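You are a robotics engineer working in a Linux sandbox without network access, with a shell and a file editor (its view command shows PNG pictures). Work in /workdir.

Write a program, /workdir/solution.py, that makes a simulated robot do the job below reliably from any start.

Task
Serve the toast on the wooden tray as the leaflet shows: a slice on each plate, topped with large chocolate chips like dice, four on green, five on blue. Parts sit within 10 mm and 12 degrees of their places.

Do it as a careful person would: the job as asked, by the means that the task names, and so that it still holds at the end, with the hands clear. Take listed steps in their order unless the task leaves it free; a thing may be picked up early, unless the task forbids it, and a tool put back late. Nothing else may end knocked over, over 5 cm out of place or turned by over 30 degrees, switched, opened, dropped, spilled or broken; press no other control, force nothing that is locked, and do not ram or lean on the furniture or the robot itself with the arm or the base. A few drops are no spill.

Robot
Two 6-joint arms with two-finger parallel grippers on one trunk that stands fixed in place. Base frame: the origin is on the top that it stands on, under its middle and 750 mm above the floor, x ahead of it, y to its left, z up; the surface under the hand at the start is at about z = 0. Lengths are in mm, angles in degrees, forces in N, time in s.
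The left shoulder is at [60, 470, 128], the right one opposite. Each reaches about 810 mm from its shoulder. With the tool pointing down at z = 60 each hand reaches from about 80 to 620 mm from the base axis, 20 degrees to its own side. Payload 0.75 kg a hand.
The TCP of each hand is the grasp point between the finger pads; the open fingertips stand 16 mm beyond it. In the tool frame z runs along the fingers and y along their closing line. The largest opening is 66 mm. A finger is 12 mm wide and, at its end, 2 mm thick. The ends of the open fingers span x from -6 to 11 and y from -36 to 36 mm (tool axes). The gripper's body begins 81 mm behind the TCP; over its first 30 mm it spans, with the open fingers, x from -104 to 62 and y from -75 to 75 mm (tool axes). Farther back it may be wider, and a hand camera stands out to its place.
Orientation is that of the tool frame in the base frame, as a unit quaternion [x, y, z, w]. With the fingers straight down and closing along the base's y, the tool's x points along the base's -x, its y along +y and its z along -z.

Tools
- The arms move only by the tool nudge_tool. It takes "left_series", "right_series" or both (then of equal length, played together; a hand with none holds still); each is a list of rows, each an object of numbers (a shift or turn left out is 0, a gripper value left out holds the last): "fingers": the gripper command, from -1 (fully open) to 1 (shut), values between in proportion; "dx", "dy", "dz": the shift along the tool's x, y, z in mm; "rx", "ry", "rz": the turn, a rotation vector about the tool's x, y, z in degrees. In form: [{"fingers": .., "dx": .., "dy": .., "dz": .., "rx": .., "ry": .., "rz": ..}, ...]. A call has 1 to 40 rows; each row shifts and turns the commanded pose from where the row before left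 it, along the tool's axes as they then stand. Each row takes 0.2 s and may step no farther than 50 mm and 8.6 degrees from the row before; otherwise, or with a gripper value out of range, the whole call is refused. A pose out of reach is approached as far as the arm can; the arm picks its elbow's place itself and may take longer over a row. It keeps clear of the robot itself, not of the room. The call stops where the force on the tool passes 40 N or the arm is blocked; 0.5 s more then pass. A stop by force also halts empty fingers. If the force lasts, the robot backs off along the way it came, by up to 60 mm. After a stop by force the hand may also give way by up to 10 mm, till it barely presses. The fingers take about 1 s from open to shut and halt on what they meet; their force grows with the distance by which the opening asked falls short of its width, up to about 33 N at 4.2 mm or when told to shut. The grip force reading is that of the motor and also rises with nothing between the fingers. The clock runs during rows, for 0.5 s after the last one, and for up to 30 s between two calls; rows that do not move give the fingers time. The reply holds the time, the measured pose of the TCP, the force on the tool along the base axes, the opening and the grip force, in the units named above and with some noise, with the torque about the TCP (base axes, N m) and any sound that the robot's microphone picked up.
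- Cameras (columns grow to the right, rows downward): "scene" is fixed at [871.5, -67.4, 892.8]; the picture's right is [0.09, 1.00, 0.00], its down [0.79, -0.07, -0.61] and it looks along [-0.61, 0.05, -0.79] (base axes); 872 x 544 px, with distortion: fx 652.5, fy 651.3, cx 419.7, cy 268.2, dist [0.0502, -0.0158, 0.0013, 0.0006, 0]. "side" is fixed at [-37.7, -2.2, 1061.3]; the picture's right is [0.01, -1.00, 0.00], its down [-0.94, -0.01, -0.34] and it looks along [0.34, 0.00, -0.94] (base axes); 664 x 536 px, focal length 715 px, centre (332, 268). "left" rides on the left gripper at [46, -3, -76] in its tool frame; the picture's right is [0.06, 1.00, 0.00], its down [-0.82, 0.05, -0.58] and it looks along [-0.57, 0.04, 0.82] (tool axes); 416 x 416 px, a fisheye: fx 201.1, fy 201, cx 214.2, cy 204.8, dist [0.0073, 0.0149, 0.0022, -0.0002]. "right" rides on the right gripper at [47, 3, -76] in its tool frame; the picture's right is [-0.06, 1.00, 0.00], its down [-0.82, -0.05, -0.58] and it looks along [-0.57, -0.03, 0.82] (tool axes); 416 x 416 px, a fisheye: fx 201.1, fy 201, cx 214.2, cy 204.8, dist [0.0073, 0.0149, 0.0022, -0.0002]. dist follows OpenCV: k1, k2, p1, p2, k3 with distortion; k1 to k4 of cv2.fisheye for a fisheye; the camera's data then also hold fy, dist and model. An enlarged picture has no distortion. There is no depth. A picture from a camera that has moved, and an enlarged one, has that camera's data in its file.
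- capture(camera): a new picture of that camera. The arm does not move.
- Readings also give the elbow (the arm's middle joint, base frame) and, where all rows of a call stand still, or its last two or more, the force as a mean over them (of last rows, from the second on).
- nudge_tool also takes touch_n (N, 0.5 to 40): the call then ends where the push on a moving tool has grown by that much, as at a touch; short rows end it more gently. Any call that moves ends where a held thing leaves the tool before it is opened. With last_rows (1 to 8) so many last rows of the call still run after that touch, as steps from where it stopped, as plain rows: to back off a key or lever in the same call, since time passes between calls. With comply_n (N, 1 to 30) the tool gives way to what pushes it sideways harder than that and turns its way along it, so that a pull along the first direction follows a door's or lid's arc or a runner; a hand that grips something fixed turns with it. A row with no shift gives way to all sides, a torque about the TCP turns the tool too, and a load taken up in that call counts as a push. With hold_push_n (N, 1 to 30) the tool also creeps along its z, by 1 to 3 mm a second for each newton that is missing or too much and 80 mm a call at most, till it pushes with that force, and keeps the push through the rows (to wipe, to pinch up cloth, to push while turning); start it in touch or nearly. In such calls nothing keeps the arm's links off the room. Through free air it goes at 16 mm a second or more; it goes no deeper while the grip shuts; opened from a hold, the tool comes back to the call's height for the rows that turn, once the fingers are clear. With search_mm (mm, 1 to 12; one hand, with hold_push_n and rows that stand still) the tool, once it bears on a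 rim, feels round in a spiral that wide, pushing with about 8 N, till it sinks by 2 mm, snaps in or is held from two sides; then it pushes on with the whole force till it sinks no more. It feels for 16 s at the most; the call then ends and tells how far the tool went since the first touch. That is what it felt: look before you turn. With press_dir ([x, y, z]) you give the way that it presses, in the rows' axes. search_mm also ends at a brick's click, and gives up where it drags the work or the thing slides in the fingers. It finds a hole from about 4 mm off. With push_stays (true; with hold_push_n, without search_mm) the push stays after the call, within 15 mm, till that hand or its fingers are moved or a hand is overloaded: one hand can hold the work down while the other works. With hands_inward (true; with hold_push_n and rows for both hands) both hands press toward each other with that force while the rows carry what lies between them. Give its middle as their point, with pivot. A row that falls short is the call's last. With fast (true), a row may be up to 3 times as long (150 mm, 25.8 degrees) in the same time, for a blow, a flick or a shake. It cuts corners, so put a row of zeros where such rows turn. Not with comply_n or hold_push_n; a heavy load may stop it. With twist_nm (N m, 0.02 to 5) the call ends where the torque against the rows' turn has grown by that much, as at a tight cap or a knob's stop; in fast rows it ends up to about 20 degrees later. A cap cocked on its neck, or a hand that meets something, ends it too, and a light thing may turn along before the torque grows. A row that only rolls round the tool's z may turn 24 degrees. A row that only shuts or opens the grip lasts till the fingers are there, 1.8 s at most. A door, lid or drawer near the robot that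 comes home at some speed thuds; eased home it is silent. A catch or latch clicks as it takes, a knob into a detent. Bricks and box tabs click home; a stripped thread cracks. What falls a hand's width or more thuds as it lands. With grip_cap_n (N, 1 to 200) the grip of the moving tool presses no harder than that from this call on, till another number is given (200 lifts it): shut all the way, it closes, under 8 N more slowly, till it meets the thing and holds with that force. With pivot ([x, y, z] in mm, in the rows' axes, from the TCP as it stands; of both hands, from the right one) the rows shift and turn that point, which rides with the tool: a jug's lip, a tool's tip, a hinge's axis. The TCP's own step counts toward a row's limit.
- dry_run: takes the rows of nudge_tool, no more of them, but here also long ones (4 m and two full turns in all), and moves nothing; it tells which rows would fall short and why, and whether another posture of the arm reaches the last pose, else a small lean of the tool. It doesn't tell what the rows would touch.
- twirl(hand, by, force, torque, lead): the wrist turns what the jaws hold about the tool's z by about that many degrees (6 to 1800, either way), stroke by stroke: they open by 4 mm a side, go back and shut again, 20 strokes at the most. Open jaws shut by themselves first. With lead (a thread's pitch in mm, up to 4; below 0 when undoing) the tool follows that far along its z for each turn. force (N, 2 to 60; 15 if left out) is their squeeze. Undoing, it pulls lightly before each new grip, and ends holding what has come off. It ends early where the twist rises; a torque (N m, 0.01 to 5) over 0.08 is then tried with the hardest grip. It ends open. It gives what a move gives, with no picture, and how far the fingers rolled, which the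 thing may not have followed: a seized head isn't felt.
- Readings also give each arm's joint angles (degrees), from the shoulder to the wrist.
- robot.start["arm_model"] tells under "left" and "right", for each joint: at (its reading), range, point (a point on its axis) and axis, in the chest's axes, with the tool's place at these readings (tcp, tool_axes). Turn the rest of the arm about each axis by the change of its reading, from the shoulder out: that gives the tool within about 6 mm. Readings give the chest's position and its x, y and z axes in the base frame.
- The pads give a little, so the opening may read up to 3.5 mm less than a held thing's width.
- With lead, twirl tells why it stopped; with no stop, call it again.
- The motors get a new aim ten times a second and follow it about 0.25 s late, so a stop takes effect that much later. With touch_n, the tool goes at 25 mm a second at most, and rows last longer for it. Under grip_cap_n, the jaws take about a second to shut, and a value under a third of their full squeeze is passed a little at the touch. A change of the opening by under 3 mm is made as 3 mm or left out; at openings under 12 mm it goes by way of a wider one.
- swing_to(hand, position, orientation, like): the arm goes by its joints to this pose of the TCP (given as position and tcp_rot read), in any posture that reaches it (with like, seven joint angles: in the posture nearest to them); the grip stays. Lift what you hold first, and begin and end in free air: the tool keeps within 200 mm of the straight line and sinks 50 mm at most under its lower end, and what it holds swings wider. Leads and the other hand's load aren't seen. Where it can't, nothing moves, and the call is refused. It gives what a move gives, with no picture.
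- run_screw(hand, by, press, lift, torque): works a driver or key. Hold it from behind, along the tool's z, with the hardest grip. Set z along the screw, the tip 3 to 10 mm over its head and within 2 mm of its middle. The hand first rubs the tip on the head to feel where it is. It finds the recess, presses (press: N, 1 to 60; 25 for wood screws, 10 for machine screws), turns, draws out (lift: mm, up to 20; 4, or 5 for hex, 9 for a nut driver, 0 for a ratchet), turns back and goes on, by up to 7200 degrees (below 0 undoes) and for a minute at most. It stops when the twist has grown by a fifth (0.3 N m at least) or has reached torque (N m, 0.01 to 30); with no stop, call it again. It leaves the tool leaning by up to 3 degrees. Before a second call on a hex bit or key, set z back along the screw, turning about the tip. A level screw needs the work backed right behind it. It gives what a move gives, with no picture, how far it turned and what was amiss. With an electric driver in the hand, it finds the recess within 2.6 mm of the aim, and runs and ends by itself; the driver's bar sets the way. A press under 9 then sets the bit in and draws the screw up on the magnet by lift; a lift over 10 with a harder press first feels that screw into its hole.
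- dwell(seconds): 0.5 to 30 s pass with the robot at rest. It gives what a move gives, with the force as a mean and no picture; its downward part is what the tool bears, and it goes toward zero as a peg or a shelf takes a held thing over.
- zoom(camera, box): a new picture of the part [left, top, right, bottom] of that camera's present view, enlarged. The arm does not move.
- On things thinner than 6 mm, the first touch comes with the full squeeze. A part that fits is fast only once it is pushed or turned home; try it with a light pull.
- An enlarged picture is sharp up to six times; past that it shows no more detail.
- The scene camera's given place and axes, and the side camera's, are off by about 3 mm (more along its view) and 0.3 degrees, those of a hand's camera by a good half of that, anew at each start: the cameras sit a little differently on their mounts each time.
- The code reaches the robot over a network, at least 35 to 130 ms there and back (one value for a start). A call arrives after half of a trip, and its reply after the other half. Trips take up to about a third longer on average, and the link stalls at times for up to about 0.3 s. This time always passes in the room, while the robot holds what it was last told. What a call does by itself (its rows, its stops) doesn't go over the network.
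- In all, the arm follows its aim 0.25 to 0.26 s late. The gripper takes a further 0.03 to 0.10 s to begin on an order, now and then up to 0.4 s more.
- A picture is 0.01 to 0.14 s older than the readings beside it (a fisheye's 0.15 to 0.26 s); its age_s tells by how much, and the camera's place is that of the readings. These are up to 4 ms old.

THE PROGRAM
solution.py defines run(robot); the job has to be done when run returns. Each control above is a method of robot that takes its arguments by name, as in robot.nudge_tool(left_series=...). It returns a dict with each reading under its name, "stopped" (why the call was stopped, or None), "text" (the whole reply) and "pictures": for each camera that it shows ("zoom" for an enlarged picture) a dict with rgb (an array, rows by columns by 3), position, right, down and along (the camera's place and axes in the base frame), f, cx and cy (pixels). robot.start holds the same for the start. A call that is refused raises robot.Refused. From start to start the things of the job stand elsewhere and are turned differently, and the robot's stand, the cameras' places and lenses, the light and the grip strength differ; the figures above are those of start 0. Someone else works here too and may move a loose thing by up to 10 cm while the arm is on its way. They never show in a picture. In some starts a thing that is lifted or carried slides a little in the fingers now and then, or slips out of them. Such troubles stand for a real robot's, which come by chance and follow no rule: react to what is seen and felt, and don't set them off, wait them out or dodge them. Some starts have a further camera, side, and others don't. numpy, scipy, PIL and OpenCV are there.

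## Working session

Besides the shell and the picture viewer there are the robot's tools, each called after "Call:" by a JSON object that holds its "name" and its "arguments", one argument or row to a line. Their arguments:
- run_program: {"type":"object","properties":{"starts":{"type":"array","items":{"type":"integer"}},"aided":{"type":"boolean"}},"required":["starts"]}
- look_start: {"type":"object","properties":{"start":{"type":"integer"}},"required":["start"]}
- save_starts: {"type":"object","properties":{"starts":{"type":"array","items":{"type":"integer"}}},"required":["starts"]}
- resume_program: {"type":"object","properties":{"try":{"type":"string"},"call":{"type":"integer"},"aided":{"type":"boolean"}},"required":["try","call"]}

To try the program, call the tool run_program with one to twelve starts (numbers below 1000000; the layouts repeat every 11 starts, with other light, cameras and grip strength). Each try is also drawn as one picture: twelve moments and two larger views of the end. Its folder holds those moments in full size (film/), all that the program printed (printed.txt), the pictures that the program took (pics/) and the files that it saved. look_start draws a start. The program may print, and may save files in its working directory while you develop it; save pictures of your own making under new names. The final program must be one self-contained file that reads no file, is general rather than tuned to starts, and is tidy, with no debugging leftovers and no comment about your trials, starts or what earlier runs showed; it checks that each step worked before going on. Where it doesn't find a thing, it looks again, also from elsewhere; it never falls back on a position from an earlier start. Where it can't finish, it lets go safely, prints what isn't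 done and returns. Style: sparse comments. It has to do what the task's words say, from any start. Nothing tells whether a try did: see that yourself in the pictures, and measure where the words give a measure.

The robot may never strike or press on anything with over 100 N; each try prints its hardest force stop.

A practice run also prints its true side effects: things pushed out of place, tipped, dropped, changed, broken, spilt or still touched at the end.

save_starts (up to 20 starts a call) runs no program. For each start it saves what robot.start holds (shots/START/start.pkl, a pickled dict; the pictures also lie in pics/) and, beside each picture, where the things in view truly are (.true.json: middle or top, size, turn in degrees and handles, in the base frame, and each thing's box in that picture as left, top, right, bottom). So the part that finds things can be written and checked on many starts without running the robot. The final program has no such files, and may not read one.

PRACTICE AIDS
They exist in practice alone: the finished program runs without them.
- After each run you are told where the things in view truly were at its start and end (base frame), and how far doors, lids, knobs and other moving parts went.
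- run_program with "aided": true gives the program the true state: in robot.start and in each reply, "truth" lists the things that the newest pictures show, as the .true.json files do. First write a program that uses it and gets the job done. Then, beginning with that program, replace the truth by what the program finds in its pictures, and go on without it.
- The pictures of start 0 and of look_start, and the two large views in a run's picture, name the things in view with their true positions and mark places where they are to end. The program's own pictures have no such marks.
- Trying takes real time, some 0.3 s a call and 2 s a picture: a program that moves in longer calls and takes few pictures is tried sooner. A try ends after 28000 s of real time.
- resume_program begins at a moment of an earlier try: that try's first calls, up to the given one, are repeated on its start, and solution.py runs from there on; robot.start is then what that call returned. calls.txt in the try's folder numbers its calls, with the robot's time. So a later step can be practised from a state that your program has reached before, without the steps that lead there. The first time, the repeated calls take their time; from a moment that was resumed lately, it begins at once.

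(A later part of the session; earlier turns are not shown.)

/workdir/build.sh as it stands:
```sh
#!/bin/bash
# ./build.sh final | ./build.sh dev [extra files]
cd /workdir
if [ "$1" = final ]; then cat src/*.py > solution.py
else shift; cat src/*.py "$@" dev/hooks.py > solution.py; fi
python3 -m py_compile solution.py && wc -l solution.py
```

```bash
cd /workdir && cat src/70_job.py | head -420
```

```text
# The job

# For the left hand; the right one mirrors them.
REST = ((300, 440, 300), -70, 0)
LOOKOUTS = [((240, 250, 330), -70, 0), ((200, 200, 330), -25, 32), ((330, 360, 330), -20, 0),
            ((90, 230, 330), -85, 0), ((350, 200, 300), -45, 15)]
# Where the hand stands to look at a thing, in its own axes.
OVERHEAD, SIDELONG = (-25, 0, -100), [(-36, -90, -70), (45, 0, -80), (-36, 90, -70)]
TOLERANCE, TURN_TOLERANCE = 10.0, 12.0
ATTEMPTS = 10

# A way to pick or place: how easy it is, tool poses in free air before and after, and its terms.
Option = collections.namedtuple('Option', 'ease before after terms angle', defaults=[0])
Goal = collections.namedtuple('Goal', 'text miss limit step')
Plan = collections.namedtuple('Plan', 'merit arm pick place', defaults=(0.0, None, None, None))


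def best(plans):
    return max(plans, key=lambda plan: plan.merit, default=Plan())


class Hands(Scene):
    """Moving, looking and holding, whatever the thing."""

    def go(self, arm, pose, opening=None):
        arm.sync()
        load = arm.load.corners(inv(arm.at()) @ arm.load.at()) if arm.load else None
        room = Room(self, arm, max(arm.opening, opening or 0), load=load)
        path = room.route(arm.at(), pose, 16 if arm.load else 26)
        if path is None:
            raise Trouble(f'the {arm.side} arm has no clear way')
        arm.follow(path, opening)

    def station(self, spot, arms=None):
        (x, y, z), heading, lean = spot
        for arm in sorted(arms or self.arms, key=lambda arm: arm.sign * arm.at()[1, 3]):
            pose = aimed((x, y * arm.sign, z), heading * arm.sign, lean)
            if not arm.load and norm(untwist(inv(pose) @ arm.at())) > 25:
                self.go(arm, pose, FULLY_OPEN)

    def tour(self):
        """What all cameras show from one lookout after another."""
        for count, spot in enumerate(LOOKOUTS):
            with contextlib.suppress(Trouble):
                self.station(spot)
            # Till the leaflet is found, there is no telling what it hides from behind.
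            fixed = [c for c in self.fixed if self.leaflet.known or count > 2 or not c.opposite()]
            yield zip(*map(self.look, fixed + [arm.camera for arm in self.arms]))

    def survey(self):
        """Look till every thing has been seen."""
        unseen = [t for t in self.things if t.parent is not self.rack and not t.held()]
        needless = [self.leaflet] + [self.rack] * (not self.rack.filled())
        unseen = [t for t in unseen if not (t.known and t in needless)]
        for count, (views, verdicts) in enumerate(self.tour()):
            for thing in list(unseen):
                verdict = [seen.get(thing) for seen in verdicts]
                if not any(verdict) and False in verdict:
                    thing.known = False
                ready = not thing.known and (count or thing.rank < Rack.rank)
                groups = [views] + [[view] for view in views] * (count > 1 and not thing.handled)
                if any(verdict) or ready and any(self.find(thing, group) for group in groups):
                    unseen.remove(thing)
            if not unseen:
                return
        missing = [thing.name for thing in unseen if not thing.known and thing not in needless]
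        if missing:
            raise Trouble('not found: ' + ', '.join(missing))

    def confirm(self, camera, *needed):
        """Look for the needed things; where this camera cannot tell, the fixed ones decide."""
        view, seen = self.look(camera)
        sights = [seen]
        if seen.get(self.tray) is False or any(seen.get(thing) is None for thing in needed):
            sights += [self.look(other)[1] for other in self.fixed]
        for thing in needed:
            if not next((s[thing] for s in sights if s.get(thing) is not None), thing.sure()):
                raise Trouble(f'the {thing.name} is not where it should be')
        return view

    def see(self, camera, *needed):
        """Look, and make sure that nothing has been moved."""
        before = {t: t.at() for t in self.things if t.known and not t.held()}
        view = self.confirm(camera, *needed)
        for thing, pose in before.items():
            if norm((thing.at() - pose)[:3, 3]) > 15:
                raise Trouble(f'the {thing.name} has moved')
        return view

    def inspect(self, arm, surface, offset=OVERHEAD):
        """Look at a thing and the chips on it from above."""
        arm.slide(up(arm.at(), max(0, 80 - arm.at()[2, 3])))
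        room, middle = Room(self, arm, FULLY_OPEN), surface.at()[:3, 3]
        heading = bearing(middle - arm.base[:3, 3])
        poses = [(back(aimed(middle, heading + aside, lean) @ move(*offset), more),
                  0.98 ** (lean + more + abs(aside))) for aside, lean, more in
                 itertools.product((0, -35, 35), (0, 10, 20, 30), (0, 35, 70))]
        self.go(arm, max(poses, key=lambda pair: room.ease(pair[0]) * pair[1])[0], FULLY_OPEN)
        view = self.confirm(arm.camera, surface)
        self.sight_chips(view, surface)
        return view

    def examine(self, arm, surface):
        """Tell from several views which chips lie on their sides, and which way they point."""
        sights = []
        for offset in (*SIDELONG, OVERHEAD):
            view = self.inspect(arm, surface, offset)
            into = inv(arm.camera.at()) @ surface.at()
            sights += [(chip, chip_misfits(view, into @ move(*chip)))
                       for chip in self.chips_in(view, surface)[0]]
        surface.toppled = []
        for chip in surface.chips:
            misfits = [misfit for other, misfit in sights if norm(other - chip) < 8]
            if len(misfits) > 1:
                misfit = np.sqrt(np.mean(misfits, 0))
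                if misfit[0] - misfit.min() > 0.055:
                    surface.toppled.append((chip, bearing(surface.at() @ Chip.lies[misfit.argmin()][:, 2])))

    def transfer(self, arm, thing, picks, places):
        """The best pair of a pick and a place that clear ways lead to."""
        def merit(pair):
            way = arm.joints(pair[0].after) - arm.joints(pair[1].before)
            return pair[0].ease * pair[1].ease * math.exp(-norm(way) / 600)

        pairs = [(a, b) for a in picks if a.ease for b in places if b.ease]
        pairs.sort(key=merit)
        for _ in range(10):
            if not pairs:
                break
            pick, place = pairs.pop()
            loaded = Room(self, arm, 15, without=[thing], load=thing.corners(inv(pick.terms)))
            if not arm.load and not Room(self, arm, FULLY_OPEN).route(arm.at(), pick.before, 40):
                pairs = [pair for pair in pairs if pair[0] is not pick]
            elif loaded.route(pick.after, place.before, 40):
                return Plan(merit((pick, place)), arm, pick, place)
        return Plan()

    def approach(self, thing, planner, opening):
        self.station(REST)
        plan = planner()
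        if not plan.merit:
            raise Trouble(f'the {thing.name} cannot be reached')
        self.go(plan.arm, plan.pick.before, opening)
        return plan.arm, plan.pick.terms

    def pinch(self, arm, thing, widths, openings=(0,), force=200):
        """Shut to one opening after another till the thing is held."""
        wide = arm.opening
        for opening in openings:
            arm.fingers(opening, force)
            if arm.hold() > 0.7 and widths[0] < arm.opening < widths[1]:
                arm.load, thing.handled = thing, True
                return
            arm.fingers(wide)
        raise Trouble(f'the fingers missed the {thing.name}')

    def lift(self, arm, height):
        arm.slide(up(arm.at(), height), 8)
        if not arm.holding():
            raise Trouble(f'the {arm.load.name} has not come along')

    def carry(self, arm, places):
        """Take the load to the best of the places."""
        held = Option(1.0, arm.at(), arm.at(), inv(arm.load.at()) @ arm.at())
        plan = self.transfer(arm, arm.load, [held], places)
        if not plan.merit:
            raise Trouble(f'the {arm.load.name} cannot be brought to its place')
        self.go(arm, plan.place.before)
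        if not arm.holding():
            raise Trouble(f'the {arm.load.name} has slipped out')
        return plan.place.terms

    def release(self, arm):
        """Open the fingers where they are; what they held has to be found anew."""
        arm.fingers(min(FULLY_OPEN, arm.opening + 14))
        if arm.load:
            arm.load.put(arm.load.at(), np.zeros(6))
            arm.load.known, arm.load = False, None

    def withdraw(self, arm):
        """Get a hand away from the things after a step was broken off."""
        if (arm.hold() < 0.5 or not arm.load) and arm.opening < 17:
            self.release(arm)
        room = Room(self, arm, arm.opening)
        for distance, height in ((0 if arm.load else 30, 0), (0, 40), (0, 40)):
            pose = up(back(arm.at(), distance), height)
            if room.clearance(arm.angles()) > 60:
                break
            if joint_room(arm.joints(pose)) > -5:
                arm.slide(pose, 8)
            else:
                arm.follow([arm.angles() - [0, rise, 0, 0, 0, 0] for rise in range(1, 6)])

    def let_go(self, arm):
        """Set a load down on whatever is below it."""
        if arm.load:
            room = Room(self, arm, arm.opening, load=arm.load.corners(inv(arm.at()) @ arm.load.at()))
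            poses = [up(arm.at(), -depth) for depth in range(0, 600, 3)]
            arm.slide(next(pose for pose in poses if room.clearance(arm.joints(pose)) < 3), 6)
            self.release(arm)
        self.withdraw(arm)


class Job(Hands):
    def __init__(self, robot):
        super().__init__(robot)
        self.end = 0
        self.served = {}
        self.attempts = collections.Counter()
        self.accepted = set()

    # Plates

    def plate_place(self, name):
        return self.tray.at() @ Rz(self.end) @ move(PLATE_PLACES[name], 0, TRAY_FLOOR)

    def plate_miss(self, name):
        plate = self.plates[name]
        if not plate.known or plate.held():
            return math.inf
        off = inv(self.plate_place(name)) @ plate.at()
        return max(norm(off[:3, 3]) / TOLERANCE, tilt(off) / TURN_TOLERANCE)

    def plate_offset(self, name):
        return (self.plate_place(name) - self.plates[name].at())[:2, 3]

    def rim_options(self, arm, plate, pose, grip, shift=(0, 0)):
        room = Room(self, arm, RIM_OPENING, touching=(GROUND, plate), without=[plate])
        options = []
        for heading in range(0, 360, 10):
            tool = pose @ Rz(heading) @ grip
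            outside = up(back(tool, 45), 70)
            ease = room.ease(tool, move(*shift) @ tool, back(tool, 15), up(tool, 55), outside)
            options.append(Option(ease, outside, up(tool, 55), Rz(heading) @ grip))
        return options

    def plate_places(self, arm, name, grip):
        options = self.rim_options(arm, self.plates[name], self.plate_place(name), grip)
        return [option._replace(before=option.after) for option in options]

    def plan_plate(self, name, shift=(0, 0)):
        plate = self.plates[name]
        return best(self.transfer(arm, plate, self.rim_options(arm, plate, plate.at(), grip, shift),
                                  self.plate_places(arm, name, grip))
                    for arm in self.arms for grip in map(rim_grip, (90, -90)))

    def grip_plate(self, name, shift):
        plate = self.plates[name]
        arm, grip = self.approach(plate, lambda: self.plan_plate(name, shift), RIM_OPENING)
        self.see(arm.camera, plate)
        arm.slide(back(plate.at() @ grip, 40))
        arm.arrive(back(plate.at() @ grip, 24), 1.5)
        self.see(arm.camera, plate)
        arm.slide(back(plate.at() @ grip, 17))
        arm.arrive(plate.at() @ grip, 3)
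        self.pinch(arm, plate, (1, 8))
        arm.grip = grip
        return arm

    def lift_plate(self, arm, plate):
        droop = about(apply(arm.at(), PINCH), 17 * unit(np.cross([0, 0, 1], arm.at()[:3, 2])))
        plate.put(droop @ plate.at(), [3, 3, 6, 4, 4, 0], arm)
        self.lift(arm, 55)
        self.see(arm.camera, plate)

    def bring_plate(self, arm, name):
        plate = self.plates[name]
        grip = self.carry(arm, self.plate_places(arm, name, arm.grip))
        for camera in self.fixed:
            self.see(camera)
        self.belief.loosen(plate.index, [3, 3, 3, 3, 3, 0])
        self.see(arm.camera, plate)
        droop = tilt(plate.at()) * unit(np.cross(plate.at()[:3, 2], [0, 0, 1]))
        level = about(apply(arm.at(), PINCH), droop) @ plate.at()
        slip = (level - arm.at() @ inv(grip))[:2, 3]
        tool = move(*at_most(4, slip) - slip) @ self.plate_place(name) @ grip
        arm.settle(up(tool, 45), 1.5)
        arm.arrive(up(tool, 2), 2)
        plate.put(self.plate_place(name), [5, 5, 1, 1, 1, 0], self.tray)

    def seat_plate(self, arm, name):
        """Slide a plate that is gripped and stands on the tray to its place, and let go."""
        plate, arm.load = self.plates[name], None
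        for left in (2, 1, 0):
            arm.settle(move(*self.plate_offset(name)) @ arm.at(), 1.2)
            arm.relax()
            arm.fingers(16)
            plate.put(self.plate_place(name), [5, 5, 0.5, 0.3, 0.3, 0], self.tray)
            self.see(arm.camera)
            if not left or norm(self.plate_offset(name)) < 3:
                break
            arm.fingers(0, 200)
            arm.hold()
        arm.slide(up(back(arm.at(), 2), 4), opening=28)
        arm.slide(back(arm.at(), 40), 8)
        arm.slide(up(arm.at(), 60))
        self.see(arm.camera, plate)

    def set_plate(self, name):
        plate = self.plates[name]
        nearby = self.plate_miss(name) < (6 if name in self.served else 2)
        arm = plate.parent
        if not plate.held():
            arm = self.grip_plate(name, self.plate_offset(name) * nearby)
            if not nearby:
                self.lift_plate(arm, plate)
        if not nearby:
            self.bring_plate(arm, name)
        self.seat_plate(arm, name)

    # Slices

    def slice_place(self, name):
        """The middle of the plate as it stands, a little toward its place on the tray."""
        off = -self.plate_offset(name)
        return move(*off - at_most(3, 0.4 * off), SLICE_ON_PLATE) @ self.plate_place(name)

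    def slice_turn(self, name):
        return bearing(inv(self.plate_place(name)) @ self.served[name].at()[:, 0])

    def slice_miss(self, name):
        toast = self.served.get(name)
        if not toast or not toast.known or toast.held():
            return math.inf
        off = untwist(inv(up(self.plate_place(name), SLICE_ON_PLATE)) @ toast.at())
        on_plate = norm((toast.at() - self.plates[name].at())[:2, 3])
        return max(norm(off[:3]) / TOLERANCE, on_plate / TOLERANCE, norm(off[3:]) / TURN_TOLERANCE)

    def slice_places(self, arm, name, toast, grip, yaws=(0,)):
        narrow, wide = (Room(self, arm, opening, (GROUND, self.plates[name]), [toast])
                        for opening in (15, FULLY_OPEN))
        options = []
        for face, slope, yaw in itertools.product((0, 180), (37, 45, 53), yaws):
            stood, *open_poses = [self.slice_place(name) @ Rz(yaw) @ pose
                                  for pose in laying(Ry(face) @ grip, slope)]
            ease = min(narrow.ease(stood, up(stood, 40)), wide.ease(stood, *open_poses))
            ease *= (1.3 - slope / 100) / (1 + yaw ** 2 / 10)
            options.append(Option(ease, up(stood, 40), None, (face, slope, yaw)))
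        return options

    def plan_slice(self, name, toast):
        """A slice that has fallen may lie with an edge raised, and is then scooped up there."""
        angles = (25, 32, 39) * (tilt(toast.at()) < 40)
        plans = []
        for arm in self.arms:
            room = Room(self, arm, SLICE_OPENING, without=[toast])
            for side, roll, angle in itertools.product(range(-180, 180, 15), (0, 180), (0, *angles)):
                grip = face_grip(side, roll)
                entry, tool = (toast.at() @ pose for pose in scooping(grip, angle))
                ease = room.ease(entry, tool, back(entry, 70), up(tool, 60))
                ease *= math.cos(math.radians(wrap(4 * side) / 4)) ** 3
                if ease:
                    pick = Option(ease, back(entry, 70), up(tool, 60), grip, angle)
                    places = self.slice_places(arm, name, toast, grip)
                    plans.append(self.transfer(arm, toast, [pick], places))
        return best(plans)

    def pick_slice(self, name, slices):
        self.station(REST)
        plans = {toast: self.plan_slice(name, toast) for toast in slices}
        toast = max(plans, key=lambda t: plans[t].merit)
        arm, grip = self.approach(toast, lambda: plans[toast], SLICE_OPENING)
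        entry, hold = scooping(grip, plans[toast].pick.angle)
        # The fingers go in whole millimetres from where they stand, so they start from shut.
        arm.fingers(0, 200)
        arm.fingers(SLICE_OPENING)
        landmark = toast if toast.known else self.rack
        self.see(arm.camera, landmark)
        arm.arrive(back(toast.at() @ entry, 32), 2)
        self.see(arm.camera, landmark)
        arm.arrive(toast.at() @ entry, 1)
        arm.settle(toast.at() @ hold, 3)
        self.pinch(arm, toast, (8, 12.4), SOFT_OPENINGS, force=1)
        toast.put(toast.at() @ hold @ inv(grip), [2, 2, 1, 2, 2, 2], arm)
        toast.known, self.served[name] = True, toast
        self.lift(arm, 60)

    def lay_slice(self, name):
        toast = self.served[name]
        arm = toast.parent
        self.swung(toast)
        for _ in range(3):
            # One that has swung may have to be laid askew, and pushed straight afterwards.
            grip, yaws = inv(toast.at()) @ arm.at(), range(-60, 61, 15)
            face, slope, yaw = self.carry(arm, self.slice_places(arm, name, toast, grip, yaws))
            toast.put(toast.at() @ Ry(face), np.zeros(6), arm)
            if not self.swung(toast):
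                break
        stood, *open_poses = [self.slice_place(name) @ Rz(yaw) @ pose
                              for pose in laying(inv(toast.at()) @ arm.at(), slope)]
        arm.arrive(up(stood, 3), 2)
        arm.fingers(22)
        arm.load = None
        toast.put(self.slice_place(name), toast.play, self.tray)
        arm.fingers(FULLY_OPEN)
        for pose in open_poses:
            arm.slide(pose, 6)
        self.inspect(arm, toast)

    def push_slice(self, name):
        """Push a slice to its place on the plate, from the side where that gains most."""
        toast = self.served[name]
        tips = TIP + np.outer([-1, 1], [0, PUSH_OPENING / 2, 0])
        turned = self.slice_turn(name)
        later = Rz(turned - np.clip(turned, -30, 30))
        lever = np.sign(turned) * np.clip(2 * abs(turned) - 8, 0, 17)

        def stroke(touch, outward):
            return toast.at() @ move(*5 * outward) @ touch, self.slice_place(name) @ later @ touch

        def plans():
            for arm in self.arms:
                room = Room(self, arm, PUSH_OPENING, (GROUND, self.plates[name], toast))
                for side, lean, roll in itertools.product(
                        range(0, 360, 90), (-20, 0, 12, 25, 40), (0, 180)):
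                    touch, outward = edge_touch(side, lever, lean, roll)
                    start, end = stroke(touch, outward)
                    ways = apply(touch, tips) - apply(inv(toast.at()) @ end, tips)
```

```bash
cd /workdir && sed -n 420,700p src/70_job.py
```

```text
                    ways = apply(touch, tips) - apply(inv(toast.at()) @ end, tips)
                    ease = room.ease(start, end, up(start, 50)) * (1 - abs(lean - 10) / 60)
                    yield Plan(max(0, *ways @ outward) * ease ** 0.3, arm,
                               Option(ease, up(start, 50), None, (touch, outward)))

        arm, (touch, outward) = self.approach(toast, lambda: best(plans()), PUSH_OPENING)
        self.see(arm.camera, toast)
        start, end = stroke(touch, outward)
        arm.arrive(up(start, 12), 1.5)
        arm.slide(up(start, 2), 6)
        arm.slide(end, 3)
        arm.slide(up(move(*4 * toast.at()[:3, :3] @ outward) @ arm.at(), 4), 6)
        pushed = untwist(inv(toast.at()) @ self.slice_place(name) @ later)
        toast.put(toast.at() @ twist(0.7 * pushed), toast.play, self.tray)
        self.inspect(arm, toast)

    def set_slice(self, name):
        toast = self.served.get(name)
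        on_plate = toast and not toast.held() and norm((toast.at() - self.slice_place(name))[:3, 3]) < 65
        if on_plate and (abs(self.slice_turn(name)) < 45 or not self.plan_slice(name, toast).merit):
            self.push_slice(name)
        else:
            if not toast or not toast.held():
                self.pick_slice(name, [toast] if toast else self.rack.filled())
            self.lay_slice(name)

    def check_slices(self):
        for toast in self.served.values():
            self.examine(self.chip_arm(), toast)

    # Chips

    def chip_arm(self):
        """The arm by the dish, with the other one out of its way."""
        arm = min(self.arms, key=lambda arm: norm((arm.base - self.dish.at())[:3, 3]))
        self.station(REST, [self.other(arm)])
        return arm

    def chip_places(self, name, spot):
        """In the slice's frame: the place on the slice, and the same as measured from the tray."""
        planned = apply(inv(self.served[name].at()) @ self.plate_place(name), (*spot, SLICE_ON_PLATE))
        return np.array([(*spot, Slice.floor), (*planned[:2], Slice.floor)])

    def chip_place(self, name, spot):
        return self.chip_places(name, spot).mean(0)

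    def chip_miss(self, name, spot):
        if self.slice_miss(name) == math.inf:
            return math.inf
        misses = [norm(chip - self.chip_places(name, spot)).max() for chip in self.served[name].chips]
        return min(misses, default=math.inf) / TOLERANCE

    def spare_chip(self, name, spot):
        """A chip that holds no other place: one astray on a slice, or else the least tried."""
        spares = [(math.inf, None, None)]
        for surface in [*self.served.values(), self.dish, *self.plates.values(), self.tray, self.table]:
            taken = [self.chip_place(n, s) for n, toast in self.served.items() if toast is surface
                     for s in CHIP_PLACES[n] if (n, s) != (name, spot)]
            for chip in surface.chips:
                if all(norm(chip - place) > TOLERANCE for place in taken):
                    tries = sum(norm(chip - other) < 10 for other in surface.tried)
                    spares.append((0 if taken else tries, surface, chip))
        return min(spares, key=lambda spare: spare[0])

    def chip_options(self, arm, surface, point, grip, headings=range(0, 360, 15)):
        """The fingertips may brush what is served, though they had better not."""
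        served = (self.tray, *self.plates.values(), *self.served.values())
        strict, room = (Room(self, arm, CHIP_OPENING, (GROUND, surface, *more)) for more in ((), served))
        others = [chip for chip in surface.chips if norm(chip - point) > 8]
        options = []
        for heading in headings:
            tool = move(*apply(surface.at(), point)) @ Rz(heading) @ grip
            if ease := room.ease(up(tool, 5), up(tool, 45)):
                tips = apply(inv(surface.at()) @ tool, np.vstack(finger_pair(CHIP_OPENING, [5])))
                rise = max(surface.ground(tip[:2])[2] for tip in tips) - point[2]
                gap = min(8 - rise, strict.clearance(arm.joints(up(tool, 3))) - SAFE_GAP,
                          *(norm(tips - other).min() - 8 for other in others))
                options.append(Option(ease * math.exp(gap / 2.5 - 3.2), up(tool, 45), up(tool, 45),
                                      Rz(heading) @ grip))
        return options

    def plan_chip(self, source, target):
        plans = []
        for arm, lean in itertools.product(self.arms, (0, 12, 24, 36)):
            grip = chip_grip(lean)
            picks, places = (self.chip_options(arm, *spot, grip) for spot in (source, target))
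            plan = self.transfer(arm, self.chip, picks, places)
            plans.append(plan._replace(merit=plan.merit * (1 - lean / 50) ** 2))
        return best(plans)

    def count_chips(self):
        """See where the chips are: one that has slipped out may lie on a slice."""
        for surface in (*self.served.values(), self.dish):
            self.inspect(self.chip_arm(), surface)

    def hunt_chips(self):
        """Look for chips step by step, first closely and then all over the table."""
        yield
        for surface in (self.dish, *self.served.values(), *self.plates.values()):
            yield self.inspect(self.chip_arm(), surface)
        for views, _ in self.tour():
            for surface in (self.tray, self.table):
                yield self.sight_strays(views, surface)

    def pick_chip(self, name, spot):
        for _ in self.hunt_chips():
            tries, surface, chip = self.spare_chip(name, spot)
            if tries < 2:
                break
        if not surface:
            raise Trouble('no spare chip is to be seen')
        surface.tried.append(chip)
        self.chip_arm()
        target = self.served[name], self.chip_place(name, spot)
        self.grip_chip(surface, chip, self.plan_chip((surface, chip), target))

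    def grip_chip(self, surface, chip, plan):
        if not plan.merit:
            raise Trouble('the chip cannot be reached')
        arm, grip = plan.arm, plan.pick.terms
        self.station(REST, [self.other(arm)])
        self.go(arm, plan.pick.before, CHIP_OPENING)
        self.sight_chips(self.see(arm.camera, surface), surface)
        surface.chips.sort(key=lambda other: norm(other - chip))
        surface.toppled = []
        if not surface.chips or norm(surface.chips[0] - chip) > 12:
            raise Trouble('the chip is not where it was')
        foot = move(*apply(surface.at(), surface.chips.pop(0)))
        arm.arrive(up(foot @ grip, 14), 1.2)
        arm.slide(up(foot @ grip, 5))
        if arm.force[2] > 5:
            raise Trouble('the fingers have come down on something')
        arm.fingers(21)
        arm.lower(foot @ grip)
        self.pinch(arm, self.chip, (8, 19), force=6)
        self.chip.put(foot, np.zeros(6), arm)
        arm.grip = plan.place.terms
        self.lift(arm, 45)

    def lay_chip(self, toast, point):
        arm = self.chip.parent
        grip = self.carry(arm, self.chip_options(arm, toast, point, arm.grip))
        self.see(arm.camera, toast)
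        tool = move(*apply(toast.at(), point)) @ grip
        arm.arrive(up(tool, 9), 1.2)
        arm.slide(up(tool, 2), 6)
        arm.fingers(CHIP_OPENING)
        arm.load = None
        self.chip.put(tool, np.zeros(6))
        self.inspect(arm, toast)

    def set_chip(self, name, spot):
        if not self.chip.held():
            self.pick_chip(name, spot)
        self.lay_chip(self.served[name], self.chip_place(name, spot))

    def plan_righting(self, toast, chip, heading):
        """Grip it leaning one way and let it go leaning the other, so that it falls on its foot."""
        plans = []
        for arm, roll in itertools.product(self.arms, (0, 180)):
            picks, places = [], []
            for lean in range(0, 50, 8):
                for options, way, headings in ((picks, -1, [heading]), (places, 1, range(0, 360, 15))):
                    grip = move(2 * way + 1) @ waist_grip(way * lean, roll)
                    options += [option._replace(ease=option.ease ** 0.5 * math.exp(lean / 15))
                                for option in self.chip_options(arm, toast, chip, grip, headings)]
            plans.append(self.transfer(arm, self.chip, picks, places))
        return best(plans)

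    def right_chip(self, toast, chip, heading):
        if not self.chip.held():
            self.station(REST)
            self.grip_chip(toast, chip, self.plan_righting(toast, chip, heading))
        self.lay_chip(toast, chip)

    # The whole

    def end_merit(self, end):
        """How well the arms can serve with the tray taken this way round; its ends are alike."""
        self.end = end
        standing = {name: plate.rest for name, plate in self.plates.items()}
        merits = []
        for name, plate in self.plates.items():
            merits.append(self.plan_plate(name).merit)
            plate.rest = self.plate_place(name) @ inv(plate.at()) @ plate.rest
        merits += [best(self.plan_slice(name, t) for t in self.rack.slices).merit for name in standing]
        for name, plate in self.plates.items():
            plate.rest = standing[name]
        as_pictured = self.plate_place('green')[0, 1] > 0.7
        return min(merits) * (3 if as_pictured else 1)

    def goals(self):
        """What is to be done, in the leaflet's order."""
        for name in PLATE_PLACES:
            yield Goal(f'{name} plate on the tray', self.plate_miss(name), 0.35,
                       functools.partial(self.set_plate, name))
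        for name in PLATE_PLACES:
            yield Goal(f'slice on the {name} plate', self.slice_miss(name), 0.55,
                       functools.partial(self.set_slice, name))
        for name, spots in CHIP_PLACES.items():
            for number, spot in enumerate(spots, 1):
                yield Goal(f'chip {number} on {name}', self.chip_miss(name, spot), 0.6,
                           functools.partial(self.set_chip, name, spot))
        for name, toast in self.served.items():
            for chip, heading in toast.toppled:
                yield Goal(f'chips upright on {name}', math.inf, 0,
                           functools.partial(self.right_chip, toast, chip, heading))

    def next_goal(self):
        """A part is held to well under the tolerance at first, and less strictly with each attempt."""
        for goal in self.goals():
            limit = 0.68 if goal.text in self.accepted else goal.limit
            if goal.miss > min(0.88, limit + 0.1 * max(1, self.attempts[goal.text])):
                self.accepted.discard(goal.text)
                return goal
            self.accepted.add(goal.text)
        return None

    def prepare(self):
        for arm in self.arms:
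            self.sight_fingers(self.view(arm.camera))
        self.survey()
        blue, green = sorted(self.plates.values(), key=lambda plate: np.median(plate.hues))
        self.plates = {'green': green, 'blue': blue}
        for name, plate in self.plates.items():
            plate.name = name + ' plate'
        self.station(REST)
        for camera in self.fixed:
            self.look(camera)
        self.end = max((0, 180), key=self.end_merit)

    def attempt(self, text, step):
        try:
            step()
            return True
        except (Trouble, self.robot.Refused) as trouble:
            print(f'{text}: {trouble}; looking again')
        for arm in self.arms:
            with contextlib.suppress(Trouble):
                self.withdraw(arm)
        self.survey()
        return False

    def insist(self, text, step):
        if not any(self.attempt(text, step) for _ in range(3)):
            raise Trouble(f'no success with: {text}')

    def work(self):
        goal = self.next_goal()
        while goal:
            self.attempts[goal.text] += 1
            if self.attempts[goal.text] > ATTEMPTS:
                raise Trouble(f'no success with: {goal.text}')
            smooth = self.attempt(goal.text, goal.step)
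            if not any(arm.load for arm in self.arms):
                if self.chip.handled and not smooth:
                    self.insist('count of the chips', self.count_chips)
                goal = self.next_goal()

    def serve(self):
        self.prepare()
        while self.next_goal():
            self.work()
            self.insist('last check', self.check_slices)


def run(robot):
    job = Job(robot)
    try:
        job.serve()
    except (Trouble, robot.Refused) as trouble:
        print(f'Stopped: {trouble}')
    for arm in job.arms:
        with contextlib.suppress(Trouble, robot.Refused):
            job.let_go(arm)
            job.station(REST, [arm])
    undone = [goal.text for goal in job.goals() if goal.miss > 1]
    print('Not done: ' + ', '.join(undone) if undone else 'The toast is served.')
```

```bash
cd /workdir && ./build.sh final
```

```text
2048 solution.py
```

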